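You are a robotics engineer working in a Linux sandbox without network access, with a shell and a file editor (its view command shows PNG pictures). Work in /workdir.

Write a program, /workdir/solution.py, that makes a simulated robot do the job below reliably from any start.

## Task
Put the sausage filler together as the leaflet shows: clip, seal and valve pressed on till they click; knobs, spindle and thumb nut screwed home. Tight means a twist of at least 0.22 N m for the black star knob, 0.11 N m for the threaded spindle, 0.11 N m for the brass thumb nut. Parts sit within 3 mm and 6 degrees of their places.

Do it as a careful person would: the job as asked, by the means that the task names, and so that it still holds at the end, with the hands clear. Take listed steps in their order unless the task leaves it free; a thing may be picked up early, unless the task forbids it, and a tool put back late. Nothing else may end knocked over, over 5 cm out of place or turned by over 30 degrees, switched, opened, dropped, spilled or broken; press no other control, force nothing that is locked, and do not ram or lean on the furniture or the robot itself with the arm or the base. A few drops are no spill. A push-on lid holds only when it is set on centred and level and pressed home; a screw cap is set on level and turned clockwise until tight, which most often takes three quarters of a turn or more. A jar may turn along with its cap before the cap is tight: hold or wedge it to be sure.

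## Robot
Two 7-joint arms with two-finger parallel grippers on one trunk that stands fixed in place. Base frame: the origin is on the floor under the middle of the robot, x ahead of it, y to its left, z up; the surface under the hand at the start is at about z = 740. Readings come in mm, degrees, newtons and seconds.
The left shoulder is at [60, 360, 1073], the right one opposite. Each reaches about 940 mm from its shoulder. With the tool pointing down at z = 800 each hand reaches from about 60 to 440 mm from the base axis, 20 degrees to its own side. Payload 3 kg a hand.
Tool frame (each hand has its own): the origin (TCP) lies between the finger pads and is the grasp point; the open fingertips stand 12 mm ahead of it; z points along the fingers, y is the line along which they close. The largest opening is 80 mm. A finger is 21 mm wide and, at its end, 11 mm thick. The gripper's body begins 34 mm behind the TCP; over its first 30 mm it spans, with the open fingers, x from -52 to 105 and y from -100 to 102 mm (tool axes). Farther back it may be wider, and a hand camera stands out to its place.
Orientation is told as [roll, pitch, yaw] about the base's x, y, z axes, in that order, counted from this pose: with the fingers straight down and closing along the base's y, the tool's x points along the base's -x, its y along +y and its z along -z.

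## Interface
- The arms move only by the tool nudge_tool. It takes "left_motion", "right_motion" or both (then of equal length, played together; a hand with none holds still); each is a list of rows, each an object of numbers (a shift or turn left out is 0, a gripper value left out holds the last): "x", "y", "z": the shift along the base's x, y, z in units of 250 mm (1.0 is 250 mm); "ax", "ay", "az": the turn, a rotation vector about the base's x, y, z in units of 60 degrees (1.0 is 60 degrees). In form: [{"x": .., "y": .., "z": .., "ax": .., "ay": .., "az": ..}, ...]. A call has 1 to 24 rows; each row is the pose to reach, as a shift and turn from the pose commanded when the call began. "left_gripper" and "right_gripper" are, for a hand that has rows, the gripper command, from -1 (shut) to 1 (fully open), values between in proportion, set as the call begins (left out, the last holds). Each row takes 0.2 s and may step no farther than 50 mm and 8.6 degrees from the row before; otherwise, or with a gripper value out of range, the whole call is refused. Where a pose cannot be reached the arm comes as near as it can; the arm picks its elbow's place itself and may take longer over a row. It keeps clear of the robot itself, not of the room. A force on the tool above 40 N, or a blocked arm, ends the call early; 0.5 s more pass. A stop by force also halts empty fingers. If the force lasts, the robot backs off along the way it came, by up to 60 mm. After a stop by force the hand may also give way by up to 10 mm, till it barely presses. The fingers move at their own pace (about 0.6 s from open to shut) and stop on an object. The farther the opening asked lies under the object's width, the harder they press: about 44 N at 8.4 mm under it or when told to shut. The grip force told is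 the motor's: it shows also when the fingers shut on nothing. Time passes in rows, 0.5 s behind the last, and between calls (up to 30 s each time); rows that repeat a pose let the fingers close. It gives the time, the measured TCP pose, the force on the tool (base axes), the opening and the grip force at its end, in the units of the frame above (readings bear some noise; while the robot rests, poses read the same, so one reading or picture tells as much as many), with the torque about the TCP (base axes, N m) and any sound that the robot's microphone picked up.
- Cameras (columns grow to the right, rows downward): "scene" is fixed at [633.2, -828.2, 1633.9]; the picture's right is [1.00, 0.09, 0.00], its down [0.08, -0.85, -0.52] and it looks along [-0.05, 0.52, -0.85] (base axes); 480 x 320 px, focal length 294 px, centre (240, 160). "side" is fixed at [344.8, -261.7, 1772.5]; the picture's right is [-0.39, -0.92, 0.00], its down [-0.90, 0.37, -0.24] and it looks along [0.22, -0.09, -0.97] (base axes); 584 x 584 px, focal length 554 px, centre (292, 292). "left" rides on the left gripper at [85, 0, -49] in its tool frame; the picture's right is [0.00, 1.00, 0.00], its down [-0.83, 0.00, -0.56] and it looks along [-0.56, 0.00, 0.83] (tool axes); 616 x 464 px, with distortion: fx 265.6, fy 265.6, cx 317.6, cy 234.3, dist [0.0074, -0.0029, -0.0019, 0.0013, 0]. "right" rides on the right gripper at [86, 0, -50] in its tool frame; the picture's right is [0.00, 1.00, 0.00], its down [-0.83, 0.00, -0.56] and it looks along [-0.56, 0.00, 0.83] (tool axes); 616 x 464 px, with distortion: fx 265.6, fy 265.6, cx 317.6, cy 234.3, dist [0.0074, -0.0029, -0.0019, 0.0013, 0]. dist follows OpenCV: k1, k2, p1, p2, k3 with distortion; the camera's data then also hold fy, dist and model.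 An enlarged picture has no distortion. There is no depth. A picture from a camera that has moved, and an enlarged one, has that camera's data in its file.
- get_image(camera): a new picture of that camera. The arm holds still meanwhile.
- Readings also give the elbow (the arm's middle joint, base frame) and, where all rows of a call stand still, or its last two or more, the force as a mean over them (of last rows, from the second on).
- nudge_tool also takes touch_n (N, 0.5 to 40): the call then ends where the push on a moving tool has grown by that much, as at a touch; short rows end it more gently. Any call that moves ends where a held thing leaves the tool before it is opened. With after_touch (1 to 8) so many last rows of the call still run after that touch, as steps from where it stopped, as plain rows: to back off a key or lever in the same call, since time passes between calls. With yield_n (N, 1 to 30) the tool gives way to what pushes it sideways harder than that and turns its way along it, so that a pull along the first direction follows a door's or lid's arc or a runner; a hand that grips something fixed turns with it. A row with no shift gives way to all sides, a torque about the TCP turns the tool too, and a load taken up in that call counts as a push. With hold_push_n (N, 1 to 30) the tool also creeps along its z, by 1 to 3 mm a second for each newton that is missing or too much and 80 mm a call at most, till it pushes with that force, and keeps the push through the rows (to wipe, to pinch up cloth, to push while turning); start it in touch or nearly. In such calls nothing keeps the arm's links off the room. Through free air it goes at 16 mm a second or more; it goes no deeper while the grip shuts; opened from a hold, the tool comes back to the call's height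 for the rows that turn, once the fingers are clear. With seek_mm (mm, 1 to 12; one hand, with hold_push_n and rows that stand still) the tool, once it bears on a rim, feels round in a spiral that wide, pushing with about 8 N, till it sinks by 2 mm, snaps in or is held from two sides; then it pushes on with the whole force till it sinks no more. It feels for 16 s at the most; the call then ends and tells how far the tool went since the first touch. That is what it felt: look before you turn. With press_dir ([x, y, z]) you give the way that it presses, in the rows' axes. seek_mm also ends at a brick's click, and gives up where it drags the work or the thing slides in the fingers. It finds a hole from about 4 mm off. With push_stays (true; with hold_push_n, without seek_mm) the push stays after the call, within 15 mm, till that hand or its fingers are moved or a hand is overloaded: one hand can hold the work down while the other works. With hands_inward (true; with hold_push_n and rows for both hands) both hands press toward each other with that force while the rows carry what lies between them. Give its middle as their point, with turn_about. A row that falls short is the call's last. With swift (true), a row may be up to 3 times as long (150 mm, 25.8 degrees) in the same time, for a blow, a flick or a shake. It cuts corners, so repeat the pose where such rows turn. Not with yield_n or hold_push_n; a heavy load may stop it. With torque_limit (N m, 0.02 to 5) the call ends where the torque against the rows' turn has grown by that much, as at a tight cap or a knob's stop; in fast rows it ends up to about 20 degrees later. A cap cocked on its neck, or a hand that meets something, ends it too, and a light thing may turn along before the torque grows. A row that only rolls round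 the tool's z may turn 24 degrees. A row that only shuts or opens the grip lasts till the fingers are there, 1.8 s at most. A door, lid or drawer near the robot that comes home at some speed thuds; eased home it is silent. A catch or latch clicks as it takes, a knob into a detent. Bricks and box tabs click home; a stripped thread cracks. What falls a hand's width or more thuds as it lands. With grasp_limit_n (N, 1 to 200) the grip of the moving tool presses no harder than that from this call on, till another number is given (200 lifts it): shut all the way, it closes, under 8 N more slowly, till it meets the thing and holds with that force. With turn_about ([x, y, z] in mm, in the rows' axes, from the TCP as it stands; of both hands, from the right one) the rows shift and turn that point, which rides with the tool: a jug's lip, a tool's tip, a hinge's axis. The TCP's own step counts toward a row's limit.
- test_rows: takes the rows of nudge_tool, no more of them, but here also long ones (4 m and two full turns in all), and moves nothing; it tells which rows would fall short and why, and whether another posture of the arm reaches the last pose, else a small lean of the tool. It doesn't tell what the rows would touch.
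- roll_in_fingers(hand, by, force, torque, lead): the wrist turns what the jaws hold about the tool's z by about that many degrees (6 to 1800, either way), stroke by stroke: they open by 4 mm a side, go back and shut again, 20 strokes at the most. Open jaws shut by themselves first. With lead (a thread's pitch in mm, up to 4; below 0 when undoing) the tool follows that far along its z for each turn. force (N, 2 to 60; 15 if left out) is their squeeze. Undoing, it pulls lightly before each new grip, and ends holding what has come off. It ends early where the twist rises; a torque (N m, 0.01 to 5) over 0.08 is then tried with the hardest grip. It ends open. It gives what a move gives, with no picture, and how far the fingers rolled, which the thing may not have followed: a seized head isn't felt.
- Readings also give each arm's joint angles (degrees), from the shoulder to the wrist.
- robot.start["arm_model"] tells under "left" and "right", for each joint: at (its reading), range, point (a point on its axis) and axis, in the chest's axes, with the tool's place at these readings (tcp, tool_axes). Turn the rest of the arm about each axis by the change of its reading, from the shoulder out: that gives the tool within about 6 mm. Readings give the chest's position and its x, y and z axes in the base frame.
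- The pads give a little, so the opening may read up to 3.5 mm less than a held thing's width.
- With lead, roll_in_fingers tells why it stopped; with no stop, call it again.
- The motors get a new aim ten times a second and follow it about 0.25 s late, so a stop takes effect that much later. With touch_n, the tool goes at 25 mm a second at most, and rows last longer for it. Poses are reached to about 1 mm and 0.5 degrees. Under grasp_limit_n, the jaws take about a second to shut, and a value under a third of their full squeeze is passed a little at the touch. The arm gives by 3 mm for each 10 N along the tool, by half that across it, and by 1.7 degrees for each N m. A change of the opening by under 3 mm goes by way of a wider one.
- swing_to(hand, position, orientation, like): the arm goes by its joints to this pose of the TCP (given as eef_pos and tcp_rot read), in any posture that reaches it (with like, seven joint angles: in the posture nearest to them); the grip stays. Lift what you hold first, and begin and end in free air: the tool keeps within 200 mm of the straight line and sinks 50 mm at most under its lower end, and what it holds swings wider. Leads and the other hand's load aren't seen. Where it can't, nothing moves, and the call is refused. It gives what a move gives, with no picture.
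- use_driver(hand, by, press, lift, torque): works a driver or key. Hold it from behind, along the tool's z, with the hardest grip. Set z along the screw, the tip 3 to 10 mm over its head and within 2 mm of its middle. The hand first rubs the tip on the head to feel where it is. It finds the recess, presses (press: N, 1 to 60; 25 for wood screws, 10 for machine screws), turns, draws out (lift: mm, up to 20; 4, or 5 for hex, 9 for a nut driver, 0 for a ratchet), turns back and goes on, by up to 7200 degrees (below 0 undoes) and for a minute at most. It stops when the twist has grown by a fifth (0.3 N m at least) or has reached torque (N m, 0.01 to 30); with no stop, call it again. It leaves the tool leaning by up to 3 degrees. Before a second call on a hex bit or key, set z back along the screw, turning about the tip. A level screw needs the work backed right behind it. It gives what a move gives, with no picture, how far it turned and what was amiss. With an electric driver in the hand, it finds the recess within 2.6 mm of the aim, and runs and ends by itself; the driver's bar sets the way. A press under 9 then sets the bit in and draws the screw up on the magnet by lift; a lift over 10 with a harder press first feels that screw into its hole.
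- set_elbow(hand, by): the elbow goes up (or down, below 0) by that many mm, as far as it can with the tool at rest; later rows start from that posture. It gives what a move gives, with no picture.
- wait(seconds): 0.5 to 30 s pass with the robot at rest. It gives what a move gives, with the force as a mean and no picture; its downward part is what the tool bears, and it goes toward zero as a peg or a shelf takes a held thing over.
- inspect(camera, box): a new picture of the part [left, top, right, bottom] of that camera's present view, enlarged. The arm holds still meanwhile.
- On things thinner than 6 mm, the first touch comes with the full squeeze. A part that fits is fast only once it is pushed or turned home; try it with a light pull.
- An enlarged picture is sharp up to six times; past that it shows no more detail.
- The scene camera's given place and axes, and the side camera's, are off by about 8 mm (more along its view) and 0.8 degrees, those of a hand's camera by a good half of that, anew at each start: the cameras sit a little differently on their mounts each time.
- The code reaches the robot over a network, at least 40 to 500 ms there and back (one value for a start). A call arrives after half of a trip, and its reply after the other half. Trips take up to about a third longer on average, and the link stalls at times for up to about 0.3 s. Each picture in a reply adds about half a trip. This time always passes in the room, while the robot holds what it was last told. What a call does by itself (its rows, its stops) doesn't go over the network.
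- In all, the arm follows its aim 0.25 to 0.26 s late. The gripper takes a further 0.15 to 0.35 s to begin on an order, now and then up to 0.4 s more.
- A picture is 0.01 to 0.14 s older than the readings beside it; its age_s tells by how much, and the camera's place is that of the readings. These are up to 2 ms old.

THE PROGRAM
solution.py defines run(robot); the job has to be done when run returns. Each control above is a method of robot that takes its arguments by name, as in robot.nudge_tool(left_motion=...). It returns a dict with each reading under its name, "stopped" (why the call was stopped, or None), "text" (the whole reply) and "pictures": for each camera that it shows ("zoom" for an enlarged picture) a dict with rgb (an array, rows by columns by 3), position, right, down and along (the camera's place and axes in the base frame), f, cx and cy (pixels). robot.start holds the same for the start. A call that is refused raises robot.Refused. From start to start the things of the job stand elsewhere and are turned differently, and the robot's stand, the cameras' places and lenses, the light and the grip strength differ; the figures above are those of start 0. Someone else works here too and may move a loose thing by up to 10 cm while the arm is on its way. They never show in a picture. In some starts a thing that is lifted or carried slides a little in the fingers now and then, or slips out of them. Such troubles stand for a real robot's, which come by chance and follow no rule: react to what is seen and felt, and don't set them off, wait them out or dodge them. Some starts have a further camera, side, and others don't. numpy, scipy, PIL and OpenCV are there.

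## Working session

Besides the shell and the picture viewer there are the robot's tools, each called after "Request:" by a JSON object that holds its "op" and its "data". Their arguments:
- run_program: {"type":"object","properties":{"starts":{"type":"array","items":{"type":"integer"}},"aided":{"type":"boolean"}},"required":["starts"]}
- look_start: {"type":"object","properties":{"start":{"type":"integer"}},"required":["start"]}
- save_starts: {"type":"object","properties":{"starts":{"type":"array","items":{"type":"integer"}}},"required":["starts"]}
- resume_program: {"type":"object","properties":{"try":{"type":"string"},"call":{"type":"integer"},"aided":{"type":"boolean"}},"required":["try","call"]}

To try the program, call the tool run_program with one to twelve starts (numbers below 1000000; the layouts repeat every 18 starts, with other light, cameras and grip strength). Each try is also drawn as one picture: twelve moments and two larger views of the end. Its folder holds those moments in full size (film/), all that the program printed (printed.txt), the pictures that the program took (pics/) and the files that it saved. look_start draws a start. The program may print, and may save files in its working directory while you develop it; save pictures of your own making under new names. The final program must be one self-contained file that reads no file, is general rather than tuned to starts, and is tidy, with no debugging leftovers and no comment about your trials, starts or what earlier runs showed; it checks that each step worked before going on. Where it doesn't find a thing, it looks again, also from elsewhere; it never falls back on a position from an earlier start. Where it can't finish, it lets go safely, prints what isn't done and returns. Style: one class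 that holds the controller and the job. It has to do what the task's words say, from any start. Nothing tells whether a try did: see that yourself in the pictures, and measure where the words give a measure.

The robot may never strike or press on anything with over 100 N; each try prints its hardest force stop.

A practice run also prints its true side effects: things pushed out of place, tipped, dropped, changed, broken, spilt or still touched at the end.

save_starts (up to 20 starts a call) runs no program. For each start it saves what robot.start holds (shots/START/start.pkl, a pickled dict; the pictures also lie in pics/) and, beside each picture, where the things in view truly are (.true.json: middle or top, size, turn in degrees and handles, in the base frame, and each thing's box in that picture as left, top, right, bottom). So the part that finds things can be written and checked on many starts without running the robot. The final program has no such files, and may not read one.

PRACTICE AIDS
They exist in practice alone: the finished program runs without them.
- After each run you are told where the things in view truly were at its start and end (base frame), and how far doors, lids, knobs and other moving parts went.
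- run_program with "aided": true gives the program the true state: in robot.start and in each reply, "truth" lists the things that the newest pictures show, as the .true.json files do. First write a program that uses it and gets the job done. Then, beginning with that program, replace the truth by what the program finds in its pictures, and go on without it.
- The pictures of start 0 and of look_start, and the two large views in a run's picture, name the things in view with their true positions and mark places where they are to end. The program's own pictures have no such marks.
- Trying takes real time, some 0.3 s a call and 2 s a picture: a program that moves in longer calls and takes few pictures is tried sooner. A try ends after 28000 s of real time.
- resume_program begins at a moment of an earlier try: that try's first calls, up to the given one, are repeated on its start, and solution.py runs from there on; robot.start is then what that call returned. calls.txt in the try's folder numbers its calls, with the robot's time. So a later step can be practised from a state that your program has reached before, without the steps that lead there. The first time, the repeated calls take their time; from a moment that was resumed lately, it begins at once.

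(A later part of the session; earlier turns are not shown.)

```bash
cd /workdir && cat src/f_planning.py src/h_plans.py
```

```text
# ------------------------------------------------------------------------------------ reach and room
# The hand is a set of rounded boxes in the tool's frame, mirrored in y and endless toward the wrist.
# Each is given as: x from, x to, y from, y to, z of its front, rounding.

HAND = np.array([(-32, 32, -102, 102, -33, 0), (0, 0, 52, 52, -80, 57), (-53, 0, -17, 17, -44, 0),
                 (72, 108, -17, 17, -48, 0), (25, 75, -17, 17, -67, 0)], float)
FINGERS = np.array([(-10.5, 10.5, 0, 12, 12, 0), (-11, 11, 0, 17, -5, 0), (-12, 12, 0, 29, -17, 0)], float)


def tool_pose(place, yaw, lean=0):
    return shift(*place) @ spin(yaw) @ pitch(lean) @ DOWN


def raised(T, height):
    return shift(z=height) @ T


def lean_of(tool):
    return tilt_of(tool @ DOWN)


def wrist_of(arm, tool):
    """Where the tool's axis meets the arm, and where the forearm begins."""
    axis = tool[:3, 2]
    flange = tool[:3, 3] - 207 * axis
    out = flange - arm.shoulder
    out -= axis * (out @ axis)
    return flange, flange - 88 * out / norm(out)


def azimuth(arm, tool):
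    return bearing(wrist_of(arm, tool)[0] - arm.shoulder)


def twist(arm, tool):
    """How far the last joint is wound from the middle of its range."""
    return wrap(yaw_of(tool @ DOWN) - azimuth(arm, tool) - 45 * arm.side)


def strain(arm, tool):
    """Nothing for a pose that the arm takes with ease, and infinite for one beyond it."""
    stretch = norm(wrist_of(arm, tool)[1] - arm.shoulder)
    spare = min((714 - stretch) / 25, (stretch - 205) / 40, (154 - abs(twist(arm, tool))) / 30)
    return np.inf if spare < 0 else 4 * max(0, 1 - spare)


def within_reach(arm, tool):
    """The pose, drawn toward the shoulder or pushed from it as far as the arm needs."""
    for _ in range(3):
        out = wrist_of(arm, tool)[1] - arm.shoulder
        tool = shift(*out[:2] / norm(out[:2]) * (np.clip(norm(out), 235, 708) - norm(out))) @ tool
    return tool


def route(start, end, step, turn=None):
    """Poses along a straight line; turn is the change of heading, by default the shorter way round."""
    headings = [yaw_of(T @ DOWN) for T in (start, end)]
    leans = [turn_of(spin(-heading) @ T @ DOWN) for heading, T in zip(headings, (start, end))]
    turn = wrap(headings[1] - headings[0]) if turn is None else turn
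    count = int(max(gap(start, end) / step, (abs(turn) + norm(leans[1] - leans[0])) / 8)) + 1
    return [shift(*start[:3, 3] + share * (end - start)[:3, 3]) @ spin(headings[0] + share * turn)
            @ pose(turn=leans[0] + share * (leans[1] - leans[0])) @ DOWN for share in np.arange(1, count + 1) / count]


def crossing(arm, start, end, step):
    """A route that keeps within reach and does not wind the last joint past its ends."""
    turn = twist(arm, end) - twist(arm, start) + wrap(azimuth(arm, end) - azimuth(arm, start))
    return [within_reach(arm, T) for T in route(start, end, step, turn)]


def hand_boxes(opening, load=None):
    """The boxes of the fingers, of a load given by its points in the tool's frame, and of the body."""
    boxes = [FINGERS + np.array([0, 0, 1, 1, 0, 0]) * opening / 2]
    if load is not None:
        side = abs(load[:, 1]).max()
        boxes.append([(load[:, 0].min(), load[:, 0].max(), -side, side, load[:, 2].max(), 0)])
    return np.vstack([*boxes, HAND])


def distances(tool, boxes, points):
    """From each point to each box; below zero inside."""
    x, y, z = apply(inv(tool), points).T[..., None]
    x0, x1, y0, y1, front, rounding = boxes.T
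    excess = np.array([np.maximum(x0 - x, x - x1), np.maximum(y0 - abs(y), abs(y) - y1), z - front])
    return np.sqrt((excess.clip(0) ** 2).sum(0)) + excess.max(0).clip(max=0) - rounding


def clearance(arm, tool, boxes, points):
    """The least distances of the points from the fingers or their load, and from the rest of the arm."""
    flange, wrist = wrist_of(arm, tool)
    forearm = (arm.shoulder - wrist) / norm(arm.shoulder - wrist) + 0.45 * UP
    links = np.array([flange + 40 * tool[:3, 2], wrist, wrist + 80 * forearm, wrist + 160 * forearm])
    high = points[points[:, 2] > links[:, 2].min() - 130]
    near = points[(abs(points - tool[:3, 3] + 40 * tool[:3, 2]) < (190, 190, 230)).all(1)]
    least = distances(tool, boxes, near).min(0, initial=60)
    body = min(least[-len(HAND):].min(), norm(high[:, None] - links, axis=2).min(initial=130) - 70)
    return least[:-len(HAND)].min(), body


def headroom(tool, table):
    """How far the fingertips and the hand's body stay above the table."""
    x0, x1, _, y1, front, rounding = hand_boxes(40).T
    up = tool[2, :3]
    lowest = tool[2, 3] + np.minimum(x0 * up[0], x1 * up[0]) - y1 * abs(up[1]) + front * up[2] - rounding - table
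    return lowest[0], lowest[-len(HAND):].min()


def burden(arm, tools, boxes, points, table, margins):
    """How awkward it is to take each of the poses in turn; infinite if the margins can't be kept."""
    cost = max(strain(arm, tool) for tool in tools)
    if np.isinf(cost) or (np.array(headroom(tools[0], table)) < (1.4, 8)).any():
        return np.inf
    spare = np.min([clearance(arm, tool, boxes, points) for tool in tools], axis=0) - margins
    return cost + (np.array([12, 24]) / (spare + 3)).sum() if spare.min() >= 0 else np.inf


def plate_distance(base, points):
    """How far the points are from the base's plate, seen from above."""
    flat = apply(inv(base), points)[:, :2]
    return norm((abs(flat - (0, 5.5)) - (100, 56.5)).clip(0), axis=1)


def pivoting(base, side, angle, step):
    """The base's poses as the post on that side swings round the feet of the other end."""
    feet = base @ shift(-85 * side, 5.5)
    return [feet @ spin(a) @ inv(feet) @ base for a in np.sign(angle) * span(0, abs(angle), step)]


def in_sweep(path, points):
    """Whether the base's plate comes too close to the points as it goes along the path."""
    near = points[norm(points[:, :2] - path[0][:2, 3], axis=1) < 300]
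    if not len(near):
        return False
    least = [plate_distance(base, near).min() for base in path]
    return min(least[1:]) < min(14, least[0] - 2)

    # ---------------------------------------------------------------------------------------- planning

    def pick_cost(self, name, T, grip, points):
        """How awkward it is to take a part that lies at T by this grip, or to leave it there."""
        tool = T @ grip.pose
        cost = burden(self.arm, (tool, raised(tool, 45)), hand_boxes(grip.opening), points, self.table, (3, 4))
        if np.isinf(cost) or distances(grip.pose, HAND, PARTS[name].shape.cloud).min() < 3:
            return np.inf
        return cost + lean_of(tool) / 12 + grip.handicap

    def picks(self, name, points):
        """The grips by which a part can be taken where it lies, with their costs, the best first."""
        costs = [(self.pick_cost(name, self.at[name], grip, points), grip) for grip in PARTS[name].grips]
        return sorted((pair for pair in costs if np.isfinite(pair[0])), key=lambda pair: pair[0])

    def best_turn(self, name, grip, release, points, known):
        """The turn at which a part is best seated with the tool at that pose on it, and how awkward that is."""
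        spec, costs, margins = PARTS[name], {}, (-2.8, 1) if self.held else (-1, 3)
        seat = self.at[spec.parent] @ spec.seat
        turns = range(0, 360, 90 if name == "crank" else spec.repeat or 15)
        if name == "nozzle":
            turns = [bearing(inv(seat)[:3, :3] @ UP) - bearing(-grip[:3, 2])]
        for turn in turns:
            tools = [seat @ spin(turn) @ shift(z=depth) @ grip for depth in (spec.stop, spec.entry + 6)]
            key = np.round(tools[0], 1).tobytes()
            if key not in known:
                known[key] = burden(self.arm, tools, hand_boxes(release), points, self.table, margins)
                known[key] += lean_of(tools[0]) / 6 - twist(self.arm, tools[0]) / 150 if spec.thread else 0
            costs[turn] = known[key] + (angle_between(tools[0], self.tool) / 200 if self.held else 0)
            if name == "crank":
                costs[turn] += abs(wrap(yaw_of(inv(self.at["base"]) @ seat) + turn)) // 45 * 6
            if name == "barrel":
                costs[turn] += grip[1, 3] / 20
        return min(costs.items(), key=lambda pair: pair[1])

    def seatings(self, name):
        """The grips by which a part can be seated, each with its cost and the part's best turn."""
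        points, known, found = self.points([name]), {}, []
        for grip in PARTS[name].grips:
            if grip.seats and not (PARTS[name].upright and lean_of(grip.pose) > 4):
                turn, cost = self.best_turn(name, grip.pose, grip.release, points, known)
                found += [(cost, grip, turn)] * int(np.isfinite(cost))
        return found

    def free_spots(self, radius, near, skip=()):
        """Places on the table with room for a thing of that radius, handiest first."""
        free = self.top.astype(np.uint8)
        free[cells_of(np.vstack([self.points(skip), self.reserved]))] = 0
        room = cv2.distanceTransform(cv2.morphologyEx(free, cv2.MORPH_OPEN, disc(8)), cv2.DIST_L2, 5) * CELL
        spots = lattice(XS[::10], YS[::10], [self.table])
        spare = room[cells_of(spots)] - radius
        away = np.array([norm((spots - arm.shoulder)[:, :2], axis=1) for arm in (self.arm, self.arms["right"])])
        costs = 70 / spare.clip(1) + norm(spots - near, axis=1) / 200 + ((abs(away - 540) / 200) ** 4).mean(0)
        usable = (spare > 18) & (away > 330).all(0) & (away < 770).all(0)
        return [spots[k] for k in np.argsort(costs) if usable[k]]

    def plan_aside(self, name, wanted):
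        """Grips and free places for a loose part, where the right hand can take it by one of the wanted grips."""
        start, points = self.at[name], self.points([name])
        later = np.vstack([points, self.reserved])
        picks = self.picks(name, points)[:8]
        middle = (self.cloud(name).min(0) + self.cloud(name).max(0)) * (0.5, 0.5, 0) + self.table * UP
        radius = norm((self.cloud(name) - middle)[:, :2], axis=1).max()
        options = []
        for rank, spot in enumerate(self.free_spots(radius, middle, [name])[:90:3] if picks else []):
            for angle in range(-180, 180, 30):
                T = shift(*spot - middle) @ about(middle, angle) @ start
                with self.acting("right"):
                    again = min(self.pick_cost(name, T, grip, later) for grip in wanted[:12])
                again += rank / 4 + abs(angle) / 180
                options += [(cost + again + self.pick_cost(name, T, grip, points), grip, T)
                            for cost, grip in picks if np.isfinite(again)]
            if rank >= 2 and any(np.isfinite(cost) for cost, _, _ in options):
                break
        return [(grip, T) for cost, grip, T in sorted(options, key=lambda entry: entry[0])[:8] if np.isfinite(cost)]

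    def filler_cloud(self, base, before=None):
        """Points of the filler with its base at that pose, as it is going to be before that step."""
        at = {"base": base}
        for name in STEPS[:STEPS.index(before) if before else None]:
            at[name] = at[PARTS[name].parent] @ PARTS[name].seat
        return np.vstack([apply(T, PARTS[name].shape.cloud) for name, T in at.items()])

    def hemmed_in(self, base):
        """The parts that could not be taken when their turn comes, with the filler built at that pose."""
        block = [self.cloud(name) for name in self.family("block")]
        fixed = np.vstack([self.strangers, block[0]])
        found = set()
        for name in self.loose() + self.family("block")[1:]:
            if gap(self.at[name], base) < 260:
                others = block[1:] if name not in self.holder else []
                points = np.vstack([fixed, self.filler_cloud(base, name), *others])
                if not any(np.isfinite(self.pick_cost(name, self.at[name], grip, points))
                           for grip in PARTS[name].grips) and self.picks(name, fixed):
                    found.add(name)
        return found

    def nozzle_room(self, base):
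        """What is in the way of the nozzle and the clip with the base at that pose."""
        nozzle = base @ PARTS["barrel"].seat @ PARTS["nozzle"].seat
        tools = [base @ tool_pose((0, -FLANGE - reach, 45), 90) for reach in (35, 66)]
        tools.append(base @ tool_pose((0, -FLANGE, 70), 90, -25))
        if np.isinf(max(strain(self.arm, tool) for tool in tools)):
            return {"out of reach"}
        tube = apply(nozzle, lattice([0], [0], span(0, 115, 10)))
        clouds = {name: self.cloud(name) for name in self.at if name not in self.family("base") + ["barrel", "nozzle"]}
        return {name for name, points in {**clouds, "strangers": self.strangers}.items() if len(points) and (
            min(min(clearance(self.arm, tool, hand_boxes(40), points)) for tool in tools) < 10
            or norm((points[:, None] - tube) * (1, 1, 0.8), axis=2).min() < 27)}

    def post_grip(self, path, side, points):
        """A grip on a post that can be kept while the base goes along the path."""
        options = []
        for grip in PARTS["base"].grips:
            tools = [B @ shift(side * POST) @ grip.pose for B in (path[0], path[len(path) // 2], path[-1])]
            if abs(twist(self.arm, tools[2]) - twist(self.arm, tools[0])) < 170:
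                cost = sum(burden(self.arm, [T], hand_boxes(grip.opening), points, self.table, (4, 6)) for T in tools)
                options.append((cost + lean_of(grip.pose) / 3, grip))
        cost, grip = min(options, key=lambda pair: pair[0])
        return Record(**{**vars(grip), "pose": shift(side * POST) @ grip.pose}) if np.isfinite(cost) else None

    def plan_base(self):
        """The cheapest way to walk the base to where the filler can be built.

        Gives the pivots, the parts that are in the way, and the points of the room that must stay free.
        """
        loose, filler = set(self.loose()), self.family("base")
        clouds = {name: self.cloud(name) for name in self.at if name not in filler}
        clouds["strangers"] = self.strangers
        fixed = self.points([*loose, *filler])
        plate = lattice(span(-110, 110, 20), span(-60, 72, 20), [0])
        ahead = lattice(span(-45, 45, 15), span(-195, -60, 15), [0])
        queue, visited, order = [(0, 0, "reached", self.at["base"], [], set())], set(), itertools.count(1)
        while queue and next(order) < 100000:
            cost, _, stage, base, pivots, blockers = heapq.heappop(queue)
            if stage == "checked":
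                swept = [apply(B, plate) for _, path in pivots for B in path]
                return pivots, blockers, np.vstack([self.filler_cloud(base), apply(base, ahead), *swept])
            if stage == "roomy":
                if all(self.post_grip(path, side, fixed) is not None for side, path in pivots):
                    more = self.hemmed_in(base) - blockers
                    if more <= loose:
                        heapq.heappush(queue, (cost + len(more), next(order), "checked", base, pivots, blockers | more))
                continue
            heading = bearing(base[:3, 3] - self.arm.shoulder) - yaw_of(base)
            work = max(strain(self.arm, base @ tool_pose(point, heading))
                       for point in ((POST, 0, 225), (-POST, 0, 225), (0, 0, 310)))
            if np.isfinite(work) and (more := self.nozzle_room(base) - blockers) <= loose:
                heapq.heappush(queue, (cost + len(more) + work / 3, next(order), "roomy",
                                       base, pivots, blockers | more))
            for side, angle in lattice(SIDES, (-90, -70, -50, -32, -16, 16, 32, 50, 70, 90)):
                path = pivoting(base, side, angle, 10)
                key = tuple(np.round([*path[-1][:2, 3] / 14, yaw_of(path[-1]) / 9]))
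                posts = [apply(B, (side * POST, 0, 0)) for B in (path[0], path[-1])]
                if key in visited or len(pivots) > 4 or norm((posts - self.arm.shoulder)[:, :2], axis=1).max() > 860:
                    continue
                hit = {name for name, points in clouds.items() if in_sweep(path, points)}
                if hit <= loose and self.top[cells_of(apply(path[-1], plate * 1.15))].all():
                    visited.add(key)
                    heapq.heappush(queue, (cost + 1 + abs(angle) / 250 + len(hit - blockers), next(order), "reached",
                                           path[-1], pivots + [(side, path)], blockers | hit))
        raise RuntimeError("there is no place to build the filler")
```

```bash
cd /workdir && cat src/g_job.py
```

```text
# ------------------------------------------------------------------------------------------------ job

READING_NOISE = 0.5 * np.eye(3)  # the covariance of a reading of the tool's place


class FillerJob:
    """The controller and the job.  A step that goes wrong raises RuntimeError and is tried anew."""

    def __init__(self, robot):
        self.robot, self.now = robot, dict(robot.start)
        chest = shift(*self.now["chest position"])
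        chest[:3, :3] = np.transpose(self.now["chest axes"])
        self.arms = {}
        for hand, side in (("left", -1), ("right", 1)):
            picture = self.now["pictures"][hand]
            arm = self.arm = self.arms[hand] = Record(
                hand=hand, side=side, shoulder=apply(chest, self.now["arm_model"][hand]["point"][0]),
                f=picture["f"], centre=np.array([picture["cx"], picture["cy"]]),
                size=np.array(np.shape(picture["rgb"])[1::-1]), doubt=READING_NOISE, calibrated=False)
            arm.tool = self.reading
            arm.mount = inv(arm.tool) @ camera_pose(picture)
            arm.mount[:3, 3] = CAMERA
        self.table = 740.0                      # as the task tells, unless it is felt elsewhere
        self.top = None                         # the map's cells that are on the table
        self.strangers = np.zeros((0, 3))       # points on things that are not the job's
        self.at = {}                            # where the job's things are, apart from the one in the hand
        self.holder = {}                        # what each part sits in or on, if not the table
        self.held = None                        # the part in the hand, and the tool's pose in its frame
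        self.lost = set()                       # parts that must be looked for before the work goes on
        self.reserved = np.zeros((0, 3))        # points of the room that the filler is going to need
        self.watching = False                   # whether the left hand is out to look on from the side
        self.clicked = False
        self.done = []

    # ------------------------------------------------------------------------------------------ moving

    @property
    def reading(self):
        T = shift(*self.now[self.arm.hand + "_eef_pos"])
        T[:3, :3] = Rotation.from_euler("xyz", self.now[self.arm.hand + "_tcp_rot"], degrees=True).as_matrix()
        return T @ DOWN

    @property
    def tool(self):
        return self.arm.tool

    @property
    def width(self):
        return self.now[self.arm.hand + "_width"]

    @property
    def force(self):
        return np.array(self.now[self.arm.hand + "_contact_force"])

    @contextmanager
    def acting(self, hand):
        """Lets that hand act for a while; the other holds still with whatever it has."""
        arm, held = self.arm, self.held
        self.arm, self.held = self.arms[hand], None
        try:
            yield
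        finally:
            self.arm, self.held = arm, held

    def call(self, control, **arguments):
        try:
            reply = getattr(self.robot, control)(**arguments)
        except self.robot.Refused as refusal:
            raise RuntimeError(f"{control} was refused: {refusal}") from None
        self.now.update(reply)
        self.clicked |= "snap" in reply["text"] or "heard: click" in reply["text"]
        return reply

    def track(self, aim, doubt):
        """Weighs the noisy reading of the tool's pose against where it was sent, with that covariance added."""
        miss, turn, doubt = (self.reading - aim)[:3, 3], turn_of(self.reading @ inv(aim)), self.arm.doubt + doubt
        if miss @ inv(doubt + READING_NOISE) @ miss > 21:
            doubt = doubt + 25 * np.eye(3)
        gain = doubt @ inv(doubt + READING_NOISE)
        tool = pose(turn=turn * (1 if norm(turn) > 0.75 else np.trace(gain) / 3)) @ aim
        tool[:3, 3] = aim[:3, 3] + gain @ miss
        self.arm.tool, self.arm.doubt = tool, doubt - gain @ doubt

    def rows(self, poses):
        back, rows, last = inv(self.tool), [], np.zeros(3)
        for T in poses:
            turn = turn_of(T @ back)
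            last = turn * (1 - 360 / norm(turn)) if norm(turn - last) > 200 else turn
            numbers = np.r_[(T - self.tool)[:3, 3] / 250, last / 60]
            rows.append(dict(zip(("x", "y", "z", "ax", "ay", "az"), map(float, numbers))))
        return {self.arm.hand + "_motion": rows}

    def follow(self, poses, opening=None, **options):
        """Plays the poses in one call, and tells whether a touch or a twist ended it."""
        if opening is not None:
            options[self.arm.hand + "_gripper"] = float(np.clip(opening / 40 - 1, -1, 1))
        reading, force, way = self.reading, self.force, (poses[-1] - self.tool)[:3, 3]
        stopped = self.call("nudge_tool", **self.rows(poses), **options)["stopped"] or ""
        surprise = (self.reading - reading)[:3, 3] - (0 if stopped else way)
        if norm(surprise) < 0.25 and angle_between(self.reading, reading) < 1:
            self.arm.tool = self.reading @ inv(reading) @ self.tool  # the noise is the same: nothing new is told
        else:
            slips = (0.14, norm(way) / 200, angle_between(poses[-1], self.tool) / 150,
                     0.3 * max(0, norm(self.force - force) - 2.5))
            self.track(poses[-1], np.sum(np.square(slips)) * np.eye(3) + bool(stopped) * np.outer(way, way))
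        if self.held and ("left the tool" in stopped or self.width < 0.4 * self.held.width):
            name, self.at[self.held.name], self.held = self.held.name, self.load, None
            self.lost.add(name)
            raise RuntimeError(f"the {name} slipped out of the fingers")
        if "limit" in stopped or "blocked" in stopped:
            raise RuntimeError("the hand met something")
        return bool(stopped)

    def move(self, target, step=20, far=False, **options):
        for _ in range(6):
            path = crossing(self.arm, self.tool, target, step) if far else route(self.tool, target, step)
            stopped = self.follow(path[:24], **options)
            if stopped or len(path) <= 24:
                break
        return stopped

    def settle(self, target):
        """Goes to a pose, and again until the readings agree with it."""
        for _ in range(4):
            if gap(self.tool, target) < 0.35 and angle_between(self.tool, target) < 0.25:
                break
            self.move(target, step=8)
        if gap(self.tool, target) > 4.5 or angle_between(self.tool, target) > 2:
            raise RuntimeError("the arm falls short")

    def set_jaws(self, opening, **options):
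        self.follow([self.tool] * 2, opening, **options)
        for _ in range(4):
            if abs(self.width - opening) < 2 or (not opening and self.now[self.arm.hand + "_finger_force"] > 8):
                break
            self.follow([self.tool])

    def rise(self, height):
        self.move(raised(self.tool, height), step=12)

    def travel(self, target, opening=None, glance=False):
        """Goes up, across and down, high enough for the hand and its load to pass over everything."""
        start, boxes, points = self.tool, self.boxes(), self.points()
        height = max(start[2, 3], target[2, 3], self.table + (0 if self.held else 195))
        for height in np.arange(height, height + 300, 15):
            ends = [within_reach(self.arm, raised(T, height - T[2, 3])) for T in (start, target)]
            if all(min(clearance(self.arm, T, boxes, points)) > 22 for T in crossing(self.arm, *ends, 25)):
                break
        if gap(start, ends[0]) > 4:
            self.move(ends[0])
        self.move(ends[1], step=28 if self.held else 36, far=True, opening=opening)
        if glance:
            self.glance()
        if gap(self.tool, target) > 4:
            self.move(target, step=14)

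    def reaches(self, stops):
        """Asks the robot whether the arm can take these poses one after the other."""
        poses, last = [], self.tool
        for T in stops:
            poses += crossing(self.arm, last, T, 300)[12::13] + [T]
            last = T
        text = self.call("test_rows", **self.rows(poses))["text"]
        return "fall short" not in text

    def park(self):
        place = self.arm.shoulder + (190, -340 * self.arm.side, 60)
        self.travel(tool_pose(place, bearing(place - self.arm.shoulder) + 30 * self.arm.side), 80)

    def use(self, hand):
        """Goes on with that hand, once the other is out of its way."""
        if self.arm.hand != hand:
            self.park()
            self.arm = self.arms[hand]

    # ------------------------------------------------------------------------------------ what is where

    @property
    def load(self):
        return self.tool @ inv(self.held.grip)

    def family(self, name):
        """A thing and all that it carries."""
        return [name] + [n for child, holder in self.holder.items() if holder == name for n in self.family(child)]

    def bodies(self, names):
        return [(PARTS[name].shape, self.at[name]) for name in names]

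    def occluders(self, skip):
        """All bodies but the skipped ones, the one in the hand included."""
        held = [(PARTS[self.held.name].shape, self.load)] if self.held else []
        return self.bodies(name for name in self.at if name not in skip) + held

    def gripper(self, hand):
        tool, half = self.arms[hand].tool, self.now[hand + "_width"] / 2
        return [(PALM, tool)] + [(FINGER, tool @ spin(a) @ shift(y=half)) for a in (0, 180)]

    def cloud(self, name):
        return apply(self.at[name], PARTS[name].shape.cloud)

    def points(self, skip=()):
        return np.vstack([self.strangers] + [self.cloud(name) for name in self.at if name not in skip])

    def boxes(self):
        if not self.held:
            return hand_boxes(80)
        return hand_boxes(self.width, apply(inv(self.held.grip), PARTS[self.held.name].shape.cloud))

    def loose(self):
        return [name for name in STEPS if name in self.at and name not in self.holder]

    def seat_of(self, name):
        return self.at[PARTS[name].parent] @ PARTS[name].seat

    def displace(self, name, motion):
        for member in self.family(name):
            self.at[member] = motion @ self.at[member]

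    def whole(self, names):
        """The shape of several things as one, in the frame of the first."""
        if len(names) == 1:
            return PARTS[names[0]].shape
        return solid(*[(apply(inv(self.at[names[0]]) @ T, shape.vertices), shape.faces)
                       for shape, T in self.bodies(names)])

    # ----------------------------------------------------------------------------------------- looking

    def look(self, point=None, size=0):
        """A view of the hand's camera: all of it, or size mm round a point."""
        arm, camera, corner, extent = self.arm, self.tool @ self.arm.mount, np.zeros(2), self.arm.size
        if point is not None:
            seen = apply(inv(camera), point)
            extent = arm.size * np.clip(size * arm.f / max(seen[2], 20) / arm.size[1], 0.17, 1)
            corner = np.clip(to_pixels(arm, seen) - extent / 2, 0, arm.size - extent)
        reply = self.call("inspect", camera=arm.hand, box=[int(v) for v in (*corner, *corner + extent)])
        return make_view(reply["pictures"]["zoom"], camera, self.gripper("left") + self.gripper("right"))

    def look_at(self, name, T):
        points = apply(T, PARTS[name].shape.cloud)
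        return self.look((points.min(0) + points.max(0)) / 2, 1.05 * norm(np.ptp(points, axis=0)) + 25)

    def viewpoint(self, point, distance, elevation, winding, lean=0):
        """A free pose whose camera looks at the point from about that far and that steeply."""
        yaw = bearing(point - self.arm.shoulder) + 45 * self.arm.side + winding
        tool = tool_pose((0, 0, 0), yaw, lean)
        camera = point + apply(spin(yaw) @ pitch(elevation), (-distance, 0, 0))
        tool = shift(*camera - (tool @ self.arm.mount)[:3, 3]) @ tool
        boxes, points = self.boxes(), self.points()
        for _ in range(30):
            tool = within_reach(self.arm, tool)
            if min(*clearance(self.arm, tool, boxes, points), *headroom(tool, self.table)) > 28:
                break
            tool = raised(tool, 12)
        return tool

    def overview(self, places, height=450, winding=-120):
        """Wide views from above the given places."""
        views = []
        for x, y in places:
            self.travel(self.viewpoint(np.array([x, y, self.table]), height, 90, winding, 24), 80)
            views.append(self.look())
        return views

    def identify(self, name, views, allowed):
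        """The places where the views may show a thing that is on the table, likeliest first."""
        spec = PARTS[name]
        patches = [(colour, shape, spec.rest) for colour, shape in spec.colours]
        if self.holder.get("valve") == name == "block":
            patches.append(("blue", SHAPES["valve"], IN_BLOCK["valve"]))
        shape, found = self.whole(self.family(name)), []
        swing = 180 if tilt_of(spec.rest) > 10 else spec.repeat / 2
        seen = sightings(views, patches, self.table, allowed, 5 if "knob" in name else 3)
        for score, T in seen:
            if score > max(0.7, seen[0][0] - 0.22):
                near = [n for n in self.at if n not in self.family(name) and gap(self.at[n], T) < 250]
                located = locate(views, shape, T @ spec.rest, 16, swing, self.bodies(near))
                if located.quality > 0.4:
                    found.append((score + located.quality, located.pose))
        return [T for _, T in sorted(found, key=lambda pair: -pair[0])]

    def find(self, name, views):
        """Looks for a thing in wide views, on ground that no other known thing takes."""
        taken = ground_of(self.bodies(n for n in self.at if n not in self.family(name)))
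        found = self.identify(name, views, self.top & (cv2.dilate(taken, disc(4)) == 0))
        if "knob" in name:
            found = sorted(found, key=lambda T: gap(T, self.at.get(name, self.at["block"])))
            found = (T for T in map(self.true_knob, found) if T is not None)
        for T in found:
            if name in self.at:
                self.displace(name, T @ inv(self.at[name]))
            self.at[name] = T
            return True
        return False

    def true_knob(self, guess):
        """The pose of a knob from close by, unless it is the smaller knob of another kit."""
        self.travel(self.viewpoint(guess[:3, 3], 190, 65, -45), 80)
        view = self.look(guess[:3, 3] + 15 * UP, 75)
        ours, theirs = (locate([view], shape, guess, 8, 30) for shape in (SHAPES["knob"], LOOK_ALIKE))
        return ours.pose if ours.quality > max(0.45, theirs.quality) else None

    def search_table(self, name, near=None):
        """Looks for a thing round where it was, then all over the table from two sides."""
        tours = [([(x, y) for y in (-700, -480, -260, -40, 180)], 420, winding)
                 for x, winding in ((480, -100), (700, -60))]
        if near is not None:
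            tours.insert(0, ([near[:2] + offset for offset in ((-50, -90), (-50, 90), (40, 0))], 330, -100))
        for tour in tours:
            if self.find(name, self.overview(*tour)):
                return
        raise RuntimeError(f"the {name} is not to be seen")

    def calibrate(self, name):
        """Finds how the camera sits on the hand, and where a thing is, from views all round that thing."""
        middle, mount, views = apply(self.at[name], (0, 0, 60)), self.arm.mount, []
        for winding, lean, elevation in ((-125, 0, 62), (-45, 0, 62), (45, 25, 75), (130, 25, 85), (130, -10, 55)):
            self.travel(self.viewpoint(middle, 270, elevation, winding * self.arm.side, lean), 80)
            views.append(self.look(middle, 230))
        for attempt in range(4):
            found = align_camera(views, self.whole(self.family(name)), self.at[name])
            self.displace(name, found.pose @ inv(self.at[name]))
            mount, views = mount @ found.camera, [seen_from(view, view.pose @ found.camera) for view in views]
            if attempt and found.quality > 0.6:
                self.arm.mount, self.arm.calibrated = mount, True
                return
        self.lost.add(name)
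        raise RuntimeError(f"the views of the {name} do not agree")

    def feel_table(self):
        """Checks the table's height with a light touch of the fingertips where it is bare."""
        place = self.free_spots(35, self.at["base"][:3, 3] - (200, 200, 0))[0]
        tool = tool_pose(place, bearing(place - self.arm.shoulder))
        self.travel(raised(tool, 60), 40)
        self.move(raised(tool, 24), step=5, touch_n=6)
        touched = self.move(raised(tool, 2), step=1, touch_n=3)
        height = self.tool[2, 3] - 12
        self.rise(40)
        if touched and 2.2 < abs(height - self.table) < 12:
            for name in self.at:
                self.at[name] = raised(self.at[name], height - self.table)
            self.table = height

    def survey(self):
        """Finds the table, the job's things and whatever else stands there."""
        self.at, self.holder, self.lost = {}, {}, set()
        views, mount = self.overview([(590, y) for y in (-640, -440, -240, -40, 160)]), self.arm.mount
        self.top = table_top(views, self.table)
        if not self.find("base", views):
            self.search_table("base")
        self.strangers = strangers(views, self.bodies(["base"]), self.table, self.top)
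        self.feel_table()
        self.calibrate("base")
        views = [seen_from(view, view.pose @ inv(mount) @ self.arm.mount) for view in views]
        self.top = table_top(views, self.table)
        self.at["block"] = np.eye(4)
        for name, seat in IN_BLOCK.items():
            self.at[name], self.holder[name] = seat, "block"
        for name in ("block", "barrel", "piston", "seal", "bridge", "nozzle", "crank", "clip", "nut",
                     "knob 1", "knob 2"):
            if not self.find(name, views):
                self.search_table(name)
        self.strangers = strangers(views, self.bodies(self.at), self.table, self.top)

    def glance(self):
        """Checks that the things in sight are still where they were, and looks closer at those in doubt."""
        def missing(name, view):
            family = self.family(name)
            found = fit([view], self.bodies(family), self.at[name], (2, 2, 0, 0, 0, 1), (4, 3, 2),
                        self.occluders(family))
            return found.count > 20 and found.quality < 0.33

        view = self.look()
        for name in [n for n in self.at if n not in self.holder]:
            if (in_sight([view], self.cloud(name).mean(0)) and gap(self.at[name], view.pose) < 450
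                    and missing(name, view) and missing(name, self.look_at(name, self.at[name]))):
                self.lost.add(name)
        if self.lost:
            raise RuntimeError("not in sight where it was: " + ", ".join(self.lost))

    def measure(self, name):
        """Takes the pose of a standing part from close by."""
        spec, T = PARTS[name], self.at[name]
        swing = 12 if spec.repeat or tilt_of(T) > 10 else 0
        found = locate([self.look_at(name, T)], spec.shape, T, 8, swing, self.occluders([name]))
        if found.quality < 0.42:
            self.lost.add("block" if self.holder.get(name) == "block" else name)
            raise RuntimeError(f"the {name} is not where it was")
        self.displace(name, found.pose @ inv(T))

    def study(self, name):
        """Measures a part from the side on which the mark that tells its turn is best seen."""
        middle, mark = self.cloud(name).mean(0), apply(self.at[name], PARTS[name].mark)
        views = [self.viewpoint(middle, 210, 62, winding) for winding in range(-130, 131, 26)]
        self.travel(min(views, key=lambda T: norm(((T @ self.arm.mount)[:3, 3] - mark) * (1, 1, 0.5))), 80)
        self.measure(name)

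    # ---------------------------------------------------------------------------- measuring for a fit

    def post_observer(self, name, T):
        """Sets the left hand where its camera has the best side view of a part at T and of its seat."""
        shape, seat, others = PARTS[name].shape, self.seat_of(name), self.bodies(n for n in self.at if n != name)
        point, gripper = apply((T + seat) / 2, shape.cloud.mean(0)), self.gripper("right")
        joints = [self.tool[:3, 3], *wrist_of(self.arm, self.tool), self.now["right_elbow"], self.arm.shoulder]
        right = np.vstack([np.linspace(a, b, 4) for a, b in zip(joints, joints[1:])])

        def merit(tool):
            arm, distance = self.arm, norm((tool @ self.arm.mount)[:3, 3] - point)
            view = Record(f=arm.f, centre=arm.centre, size=arm.size, pose=tool @ arm.mount, gripper=gripper)
            sight = sum(outline(view, [(shape, U)], others, 2 * arm.f / distance)[2].sum() for U in (T, seat))
            left = np.vstack([tool[:3, 3], np.linspace(wrist_of(arm, tool)[0], arm.shoulder + 150 * UP, 5)])
            apart = norm(left[:, None] - right, axis=2).min()
            return (np.log(sight + 1) - distance / 1000 - 0.6 * (tool[2, 3] - point[2]) / distance
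                    - strain(arm, tool) / 20 - max(0, 290 - apart) / 100)

        with self.acting("left"):
            tools = [max((self.viewpoint(point, distance, elevation, winding, elevation - 50)
                          for distance in (320, 400) for elevation in (17, 27)), key=merit)
                     for winding in range(-45, 121, 15)]
            for tool in sorted(tools, key=merit, reverse=True):
                if self.reaches([raised(tool, 60), tool]):
                    self.watching = True
                    self.travel(tool, 80)
                    return

    def dismiss_observer(self):
        if self.watching:
            with self.acting("left"):
                self.park()
            self.watching = False

    def observe(self, name, T):
        """Side views of a part at T by the left hand's camera, which is lined up with the filler; maybe none."""
        if not self.watching:
            self.post_observer(name, T)
        if not self.watching:
            return []
        filler = [other for other in self.family("base") if other != name]
        base, others = self.at["base"], self.occluders(filler)
        with self.acting("left"):
            views = [self.look_at(name, T), self.look(apply(base, (0, 0, 95)), 280)]
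        camera, left = views[0].pose, self.arms["left"]
        poses = [shift(*depth * camera[:3, 2]) @ base for depth in (-14, -7, 0, 7, 14)]
        shifts = lattice(span(-13, 13, 1.3), span(-13, 13, 1.3), [0]) @ camera[:3, :3].T
        camera = base @ inv(search(views[1:], self.whole(filler), poses, shifts, 1.3, others)[0]) @ camera
        for reaches in ((4, 3, 2), (2, 1.2, 1)):
            found = fit([seen_from(view, camera) for view in views], self.bodies(filler), base, (0,) * 6, reaches,
                        others, (3, 3, 6, 0.3, 0.3, 0.3))
            camera = camera @ found.camera
        if found.quality > 0.55 and not left.calibrated:
            left.mount = left.mount @ shift(*(inv(left.tool @ left.mount) @ camera)[:3, 3] / 2)
        return [seen_from(view, camera) for view in views if found.quality > 0.4]

    def check_filler(self, views, skip=None):
        """Takes the filler's pose anew from these views."""
        filler = [name for name in self.family("base") if name != skip]
        found = fit(views, self.bodies(filler), self.at["base"], (1.5, 1.5, 0, 0, 0, 0.6), (5, 3, 2, 1.2, 1),
                    self.occluders(filler))
        if found.quality < 0.33:
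            self.lost.add("base")
            raise RuntimeError("the filler is not where it was")
        self.displace("base", found.motion)

    def check_load(self, views):
        """Measures how the part sits in the fingers.  One view alone tells only a large slide."""
        spec, tool, load = PARTS[self.held.name], self.tool, self.load
        turns = span(-18, 18, 6) if self.held.name == "barrel" else [0]
        poses = [tool @ pitch(a) @ inv(tool) @ load @ spin(b) for a in span(-36, 36, 4.5) for b in turns]
        shifts = lattice(span(-12, 12, 1.5), [0], span(-6, 15, 1.5)) @ tool[:3, :3].T
        slack = (3, 0.8, 3, 0.7, 4, 2.5) if len(views) > 1 else (1.5, 0.5, 0.15, 0.5, 1.5, 1)
        found = refit(views, spec.shape, load, poses, shifts, tool, slack, self.bodies(self.at))
        if found.quality > 0.4:
            self.held.grip = inv(found.pose) @ tool

    def gauge(self):
        """Measures the part in the hand against the filler, from the hand itself and from the side."""
        name, parent = self.held.name, PARTS[self.held.name].parent
        own = [self.look_at(name, self.load), self.look(self.seat_of(name)[:3, 3], 220)]
        self.check_filler(own)
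        side = self.observe(name, self.load)
        if parent != "base":
            family = self.family(parent)
            found = fit(own + side, self.bodies(family), self.at[parent], (0.6, 0.6, 0, 0, 0, 3), (2, 1.2, 1),
                        self.occluders(family))
            self.displace(parent, found.motion)
        self.check_load(own[:1] + side[:1])

    def inspect_seat(self, name):
        """Measures a part that is in or above its seat, and gives how far along its way in it is from home."""
        spec = PARTS[name]
        own = [self.look_at(name, self.at[name]), self.look(self.cloud(name).mean(0), 240)]
        self.check_filler(own, name)
        views, others = own[:1] + self.observe(name, self.at[name])[:1], self.occluders([name])
        seat, expected = self.seat_of(name), self.at[name] @ pitch(spec.sag)
        swing = spec.repeat / 2 if spec.thread else 12 if spec.repeat == 360 else 0
        start = seat @ spin(yaw_of(inv(seat) @ expected))
        poses = [start @ shift(z=z) @ spin(a) @ pitch(spec.sag)
                 for a in span(-swing, swing, 6) for z in range(0, spec.entry + 6, 6)]
        slack = (0.7, 0.7, 2.5, 0.3 + spec.sag / 3, 0.5 + spec.sag / 2, 5 if spec.repeat else 0)
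        shifts = np.outer(span(-3, 3, 1.5), seat[:3, 2])
        found = refit(views, spec.shape, expected, poses, shifts, expected, slack, others)
        if found.quality < 0.4:
            self.lost.add(name)
            raise RuntimeError(f"the {name} is not to be seen in its place")
        seen = inv(seat) @ found.pose
        self.at[name] = seat @ shift(*seen[:2, 3], seen[2, 3] * (seen[2, 3] > 1.5)) @ spin(yaw_of(seen))
        return seen[2, 3]
```

```bash
cd /workdir && cat src/i_handling.py
```

```text
    # ---------------------------------------------------------------------------------------- handling

    def take_hold(self, name, T, grip):
        """Comes down on a thing that is at T and shuts the fingers on it."""
        grasp = T @ grip.pose
        touched = self.move(raised(grasp, 22), step=8, touch_n=8)
        if not touched:
            self.settle(raised(grasp, 22))
            touched = self.move(grasp, step=4, touch_n=6)
        if not touched:
            self.settle(grasp)
            self.set_jaws(0, grasp_limit_n=200)
            if abs(self.width - grip.width) < 3:
                return
            self.set_jaws(grip.opening)
        self.lost.add("block" if self.holder.get(name) == "block" else name)
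        raise RuntimeError(f"the fingers do not get the {name} as they should")

    def pick(self, name, grip):
        before = self.at[name]
        self.travel(raised(before @ grip.pose, 55), grip.opening, glance=True)
        self.measure(name)
        if gap(before, self.at[name]) > 4 and np.isinf(self.pick_cost(name, self.at[name], grip, self.points([name]))):
            raise RuntimeError(f"the {name} needs another grip")
        self.take_hold(name, self.at[name], grip)
        miss = apply(inv(self.at[name] @ grip.pose), self.tool[:3, 3])
        self.held = Record(name=name, grip=grip.pose @ shift(*miss * (1, 0, 1)), width=grip.width,
                           release=grip.release, seats=grip.seats)
        axis = self.at.pop(name)[:3, 2]
        if self.holder.pop(name, None):
            self.move(shift(*42 * axis) @ self.tool, step=4)
        else:
            self.move(raised(self.tool, 32), step=8)
        self.check_load([self.look_at(name, self.load)])

    def let_go(self):
        held, self.at[self.held.name], self.held = self.held, self.load, None
        self.set_jaws(held.release)

    def set_down(self, T):
        """Lowers the part in the hand on to the table at that pose, and leaves it."""
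        name = self.held.name
        self.travel(raised(T @ self.held.grip, 25))
        self.check_load([self.look_at(name, self.load)])
        if not self.move(raised(T @ self.held.grip, 10), step=4, touch_n=8):
            self.move(raised(T @ self.held.grip, -10), step=2, touch_n=5)
        self.let_go()
        self.at[name] = T
        self.rise(55)
        self.measure(name)

    def set_aside(self, name, wanted=None):
        """Moves a loose part to a free place, or first a neighbour that leaves no room for the hand."""
        neighbours = [other for other in self.loose() if other != name and gap(self.at[other], self.at[name]) < 190]
        neighbours.sort(key=lambda other: gap(self.at[other], self.at[name]))
        for other, hand in itertools.product([name] * (name in self.loose()) + neighbours, ("right", "left")):
            cleared = [name] + (neighbours[:neighbours.index(other) + 1] if other != name else [])
            usual = [grip for grip in PARTS[other].grips if grip.seats and not grip.handicap]
            with self.acting(hand):
                if other != name and (self.picks(name, self.points([name]))
                                      or not self.picks(name, self.points(cleared))):
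                    continue
                plans = self.plan_aside(other, wanted if wanted and other == name else usual)
            for grip, T in plans:
                self.use(hand)
                grasp = self.at[other] @ grip.pose
                if self.reaches([grasp, raised(grasp, 60), T @ grip.pose]):
                    if not self.arm.calibrated:
                        self.calibrate(other)
                    self.pick(other, grip)
                    self.set_down(T)
                    self.use("right")
                    return
        raise RuntimeError(f"there is no way to take the {name}")

    def pivot_base(self, side, path):
        """Lifts one end of the base a little by its post and swings it round the feet of the other end."""
        grip = self.post_grip(path, side, self.points(self.family("base")))
        if grip is None:
            raise RuntimeError("there is no room to take the base by its post")
        self.travel(raised(path[0] @ grip.pose, 60), grip.opening, glance=True)
        self.check_filler([self.look(apply(path[0], (0, 0, 70)), 260)])
        path = pivoting(self.at["base"], side, wrap(yaw_of(path[-1]) - yaw_of(path[0])), 5.5)
        self.take_hold("base", path[0], grip)
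        hold = inv(path[0]) @ self.tool
        try:
            self.follow([raised(B @ hold, 8) for B in path[:1] + path + path[-1:]] + [raised(path[-1] @ hold, 2)])
        finally:
            base = self.tool @ inv(hold)
            self.displace("base", shift(*base[:2, 3], path[0][2, 3]) @ spin(yaw_of(base)) @ inv(self.at["base"]))
            self.set_jaws(grip.opening)
            self.rise(65)
        self.measure("base")

    def make_room(self):
        """Walks the base, and sets parts aside, until the filler can be built."""
        for _ in range(16):
            pivots, blockers, self.reserved = self.plan_base()
            if blockers:
                self.set_aside(min(blockers, key=lambda name: (not self.picks(name, self.points([name])),
                                                               gap(self.at[name], self.tool))))
            elif pivots:
                self.pivot_base(*pivots[0])
            else:
                return
        raise RuntimeError("the base does not get to a place with enough room")

    # ---------------------------------------------------------------------------------------- fitting

    def fetch(self, name):
        """Takes a part by a grip with which it can be seated."""
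        for _ in range(5):
            if PARTS[name].mark is not None:
                self.study(name)
            seatings = sorted(self.seatings(name), key=lambda entry: entry[0])
            if not seatings:
                raise RuntimeError(f"there is no room to seat the {name}")
            points, start = self.points([name]), self.at[name]
            options = [(cost + self.pick_cost(name, start, grip, points), grip, turn) for cost, grip, turn in seatings]
            for cost, grip, turn in sorted(options, key=lambda entry: entry[0])[:6]:
                grasp, end = start @ grip.pose, self.seat_of(name) @ spin(turn) @ shift(z=PARTS[name].entry) @ grip.pose
                if np.isfinite(cost) and self.reaches([grasp, raised(grasp, 55), end]):
                    self.pick(name, grip)
                    return
            self.set_aside(name, [grip for _, grip, _ in seatings])
        raise RuntimeError(f"the {name} does not come to lie so that it can be taken")

    def aim(self, turn, depth, offset=(0, 0)):
        """The tool's pose that has the part in the hand that far out of its seat."""
        return self.seat_of(self.held.name) @ shift(*offset, depth) @ spin(turn) @ self.held.grip

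    def line_up(self, depth):
        """Holds the part that far before its seat, as measured there, and gives the turn at which it goes in."""
        name, turn = self.held.name, None
        for _ in range(4):
            last, (turn, cost) = turn, self.best_turn(name, self.held.grip, self.held.release - 5, self.points(), {})
            if np.isinf(cost):
                self.held.seats = False
                raise RuntimeError(f"the {name} has slid too far in the fingers")
            target = self.aim(turn, depth)
            if last is not None and gap(self.tool, target) < 4 and angle_between(self.tool, target) < 4:
                break
            if gap(self.tool, target) > 30 or angle_between(self.tool, target) > 30:
                self.dismiss_observer()
                self.travel(raised(target, 25))
            self.settle(target)
            self.gauge()
        return turn

    def push_home(self):
        """Pushes the part in the hand gently into its seat and tells whether it got there; if not, backs off."""
        spec, way = PARTS[self.held.name], -self.seat_of(self.held.name)[:3, 2]

        def short():
            return (self.seat_of(self.held.name) - self.load)[:3, 3] @ way - spec.stop

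        def push(force):
            self.move(shift(*way * (short() + 3 + force / 2)) @ self.tool, step=0.6 + force / 40, touch_n=force)

        self.clicked = False
        for force in (3, 4, 6, 9):
            push(force)
            if self.clicked or short() < spec.play / 2 or (force > 3 and short() + spec.stop > spec.entry - 0.8):
                break
        for force in (spec.press, 1.5 * spec.press) if spec.press and short() < 7 else ():
            if not self.clicked:
                push(force)
        if (self.clicked and spec.clicks or short() < spec.play) and (not spec.thread or self.start_thread()):
            return True
        self.move(shift(*-way * (spec.entry + 4 - spec.stop - short())) @ self.tool, step=3)
        return False

    def insert(self, name):
        """Brings the part in the hand into its seat, feeling round where it was measured; gives its pose there."""
        spec = PARTS[name]
        for radius, count in ((0, 1), (0, 1), (1.1, 6), (2.2, 8)):
            turn = self.line_up(spec.entry + (7 if not self.watching else 4))
            for angle in np.arange(count) * 360 / count:
                wiggle = 2 * radius * np.cos(np.radians(count / 2 * angle)) * (name == "crank")
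                self.settle(self.aim(turn + wiggle, spec.entry + 4, apply(spin(angle), (radius, 0, 0))[:2]))
                if self.push_home():
                    return self.seat_of(name) @ spin(turn)
        self.held.seats = False
        raise RuntimeError(f"the {name} does not go in")

    def press_seal(self):
        """Presses the seal, which has dropped into the barrel, down with both fingertips until it clicks."""
        tools = [self.at["piston"] @ shift(z=15 + 12) @ spin(angle) @ DOWN for angle in ALL_ROUND]
        points = self.points(["barrel", "piston", "seal"])
        tool = min(tools, key=lambda T: burden(self.arm, [T], hand_boxes(43), points, self.table, (0, 3))
                   + norm(turn_of(T @ inv(self.tool))) / 60)
        if gap(self.tool, tool) > 70:
            self.travel(raised(tool, 55))
        self.move(raised(tool, 55), far=True, opening=43)
        self.settle(raised(tool, 22))
        for force in (6, 20):
            if not self.clicked:
                self.move(raised(tool, -9), step=1.5, touch_n=force)
        if not self.clicked and self.tool[2, 3] - tool[2, 3] > 1.2:
            raise RuntimeError("the seal does not click")

    def stroke(self, angle, lead=0, **options):
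        """Rolls the upright tool clockwise, following a thread of that pitch."""
        start, count = self.tool, int(abs(angle) / 23.5) + 1
        return self.follow([raised(about(start[:3, 3], -a) @ start, -lead * a / 360)
                            for a in np.arange(1, count + 1) * angle / count], **options)

    def screw(self, name):
        """Runs a threaded part that stands in its seat down, stroke by stroke, and tightens it."""
        spec, grip, centre = PARTS[name].thread, PARTS[name].grips[0], self.at[name][:2, 3]
        home = self.seat_of(name)[2, 3] + grip.pose[2, 3]

        def wound():
            return self.now[self.arm.hand + "_joint angles"][6]

        def straighten():
            upright = tool_pose((*centre, max(self.tool[2, 3], home - 1)), yaw_of(self.tool @ DOWN))
            if gap(upright, self.tool) > 0.8 or lean_of(self.tool) > 0.8:
                self.move(upright)

        for _ in range(16):
            if wound() < 80:
                self.set_jaws(0, grasp_limit_n=12)
                if abs(self.width - grip.width) > 4:
                    self.set_jaws(grip.release)
                    self.lost.add(name)
                    raise RuntimeError(f"the {name} is not between the fingers")
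                if self.stroke(100 - wound(), spec.lead, torque_limit=spec.limit) and self.tool[2, 3] - home < 3:
                    break
            self.set_jaws(grip.release)
            self.stroke(-60 * ((200 + wound()) // 60))
            straighten()
        self.follow([self.tool], grasp_limit_n=200)
        for _ in range(8):
            reply = self.call("roll_in_fingers", hand=self.arm.hand, by=240, torque=spec.torque)
            self.track(self.tool, 9 * np.eye(3))
            if "rose to the torque" in reply["text"]:
                return
            straighten()
        raise RuntimeError(f"the {name} does not get tight")

    def start_thread(self):
        """Turns the part in the hand into its thread as far as the arm can, and tries it with a light pull."""
        start, centre, lead = self.tool, self.load[:3, 3], PARTS[self.held.name].thread.lead
        boxes, points, path = hand_boxes(self.held.release), self.points(), []
        for angle in range(0, 162, 7):
            tool = raised(about(centre, -angle) @ start, -0.5 - lead * angle / 360)
            if path and np.isinf(burden(self.arm, [tool], boxes, points, self.table, (2, 5))):
                break
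            path.append(tool)
        self.follow(path, torque_limit=0.3)
        held = self.move(raised(self.tool, 3.5), step=0.5, touch_n=3)
        print("PULL", self.held.name, 7 * len(path), held)
        if not held:
            self.move(raised(self.tool, -4), step=0.5, touch_n=3)
        return True

    def regrip(self, name):
        """Sets the open fingers round a threaded part that stands in its seat, straight from above."""
        points = self.points([name])
        upright = [grip for grip in PARTS[name].grips if grip.seats and lean_of(grip.pose) < 1]
        grip = min(upright, key=lambda grip: self.pick_cost(name, self.at[name], grip, points))
        self.travel(raised(self.at[name] @ grip.pose, 50), grip.opening)
        self.inspect_seat(name)
        self.take_hold(name, self.at[name], grip)

    def mount(self, name):
        """One step of the leaflet, taken up wherever an earlier go at it left off."""
        spec, seated = PARTS[name], self.holder.get(name) == PARTS[name].parent
        if self.held and (self.held.name != name or not self.held.seats):
            self.put_away()
        self.use("right")
        if seated and spec.thread:
            self.regrip(name)
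        elif not (seated and name == "seal"):
            if not self.held:
                if name in ("barrel", "nozzle", "clip") and not seated:
                    self.make_room()
                self.fetch(name)
            place = self.insert(name)
            aslant = spec.thread and (lean_of(self.tool) > 3 or norm((self.load - self.tool)[:2, 3]) > 1.5)
            if aslant or not spec.thread:
                self.let_go()
            self.held, self.at[name], self.holder[name] = None, raised(place, spec.stop), spec.parent
            if aslant:
                self.rise(50)
                self.regrip(name)
        if spec.thread:
            self.screw(name)
            self.set_jaws(spec.grips[0].release)
        if name == "seal":
            self.rise(20)
            self.press_seal()
        self.rise(60)
        if spec.clicks and self.clicked:
            self.at[name] = self.seat_of(name) @ spin(yaw_of(inv(self.seat_of(name)) @ self.at[name]))
        elif self.inspect_seat(name) > (1.2 if name == "nozzle" else 2.5):
            raise RuntimeError(f"the {name} does not sit in its place")
        self.dismiss_observer()
        if spec.mark is not None:
            self.study(name)

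    # ---------------------------------------------------------------------------------------- the whole

    def put_away(self):
        """Leaves the part in the hand on a free place of the table."""
        name, load = self.held.name, self.load
        rest = spin(yaw_of(load @ inv(PARTS[name].rest))) @ PARTS[name].rest
        radius = norm(apply(rest, PARTS[name].shape.cloud)[:, :2], axis=1).max()
        boxes, points = hand_boxes(self.held.release), self.points()
        for spot in self.free_spots(radius, load[:3, 3]):
            for angle in (0, 45, -45, 90, -90):
                T = shift(*spot) @ spin(angle) @ rest
                if np.isfinite(burden(self.arm, [T @ self.held.grip], boxes, points, self.table - 1, (3, 4))):
                    self.set_down(T)
                    return
        raise RuntimeError(f"there is no free place for the {name}")

    def in_seat(self, name):
        """Looks whether a part that was last near its seat is in it."""
        spec, last = PARTS[name], self.at[name]
        if name not in STEPS[:len(self.done) + 1] or gap(last, self.seat_of(name)) > 70:
            return False
        self.at[name] = self.seat_of(name) @ shift(z=spec.stop) @ spin(yaw_of(inv(self.seat_of(name)) @ last))
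        self.travel(self.viewpoint(self.cloud(name).mean(0), 220, 62, -45), 80)
        try:
            self.inspect_seat(name)
        except RuntimeError:
            self.at[name] = last
            return False
        finally:
            self.dismiss_observer()
        self.holder[name] = spec.parent
        return True

    def recover(self):
        """Gets the hand clear, and looks for whatever is not where it was thought to be."""
        self.move(within_reach(self.arm, raised(self.tool, 50)), step=6, touch_n=15)
        self.dismiss_observer()
        if self.lost and self.held:
            self.put_away()
        for name in sorted(self.lost):
            if not self.in_seat(name):
                self.holder.pop(name, None)
                self.search_table(name, self.at[name][:3, 3])
            self.lost.discard(name)

    def attempt(self, step, *arguments):
        for tries in itertools.count(1):
            try:
                if tries > 1:
                    self.recover()
                return step(*arguments)
            except RuntimeError as trouble:
                if tries == 8:
                    raise
                print(f"Trying again, since {trouble}.")

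    def withdraw(self):
        if self.held:
            self.put_away()
        self.dismiss_observer()
        self.park()

    def run(self):
        try:
            self.arm = self.arms["left"]
            self.attempt(self.use, "right")
            self.attempt(self.survey)
            for name in STEPS:
                self.attempt(self.mount, name)
                self.done.append(name)
            print("The filler is put together.")
        except RuntimeError as trouble:
            print(f"Giving up, since {trouble}. Not done:", ", ".join(STEPS[len(self.done):]))
        try:
            self.lost.clear()
            self.attempt(self.withdraw)
        except RuntimeError as trouble:
            print(f"The hand is not clear, since {trouble}.")


def run(robot):
    FillerJob(robot).run()
```

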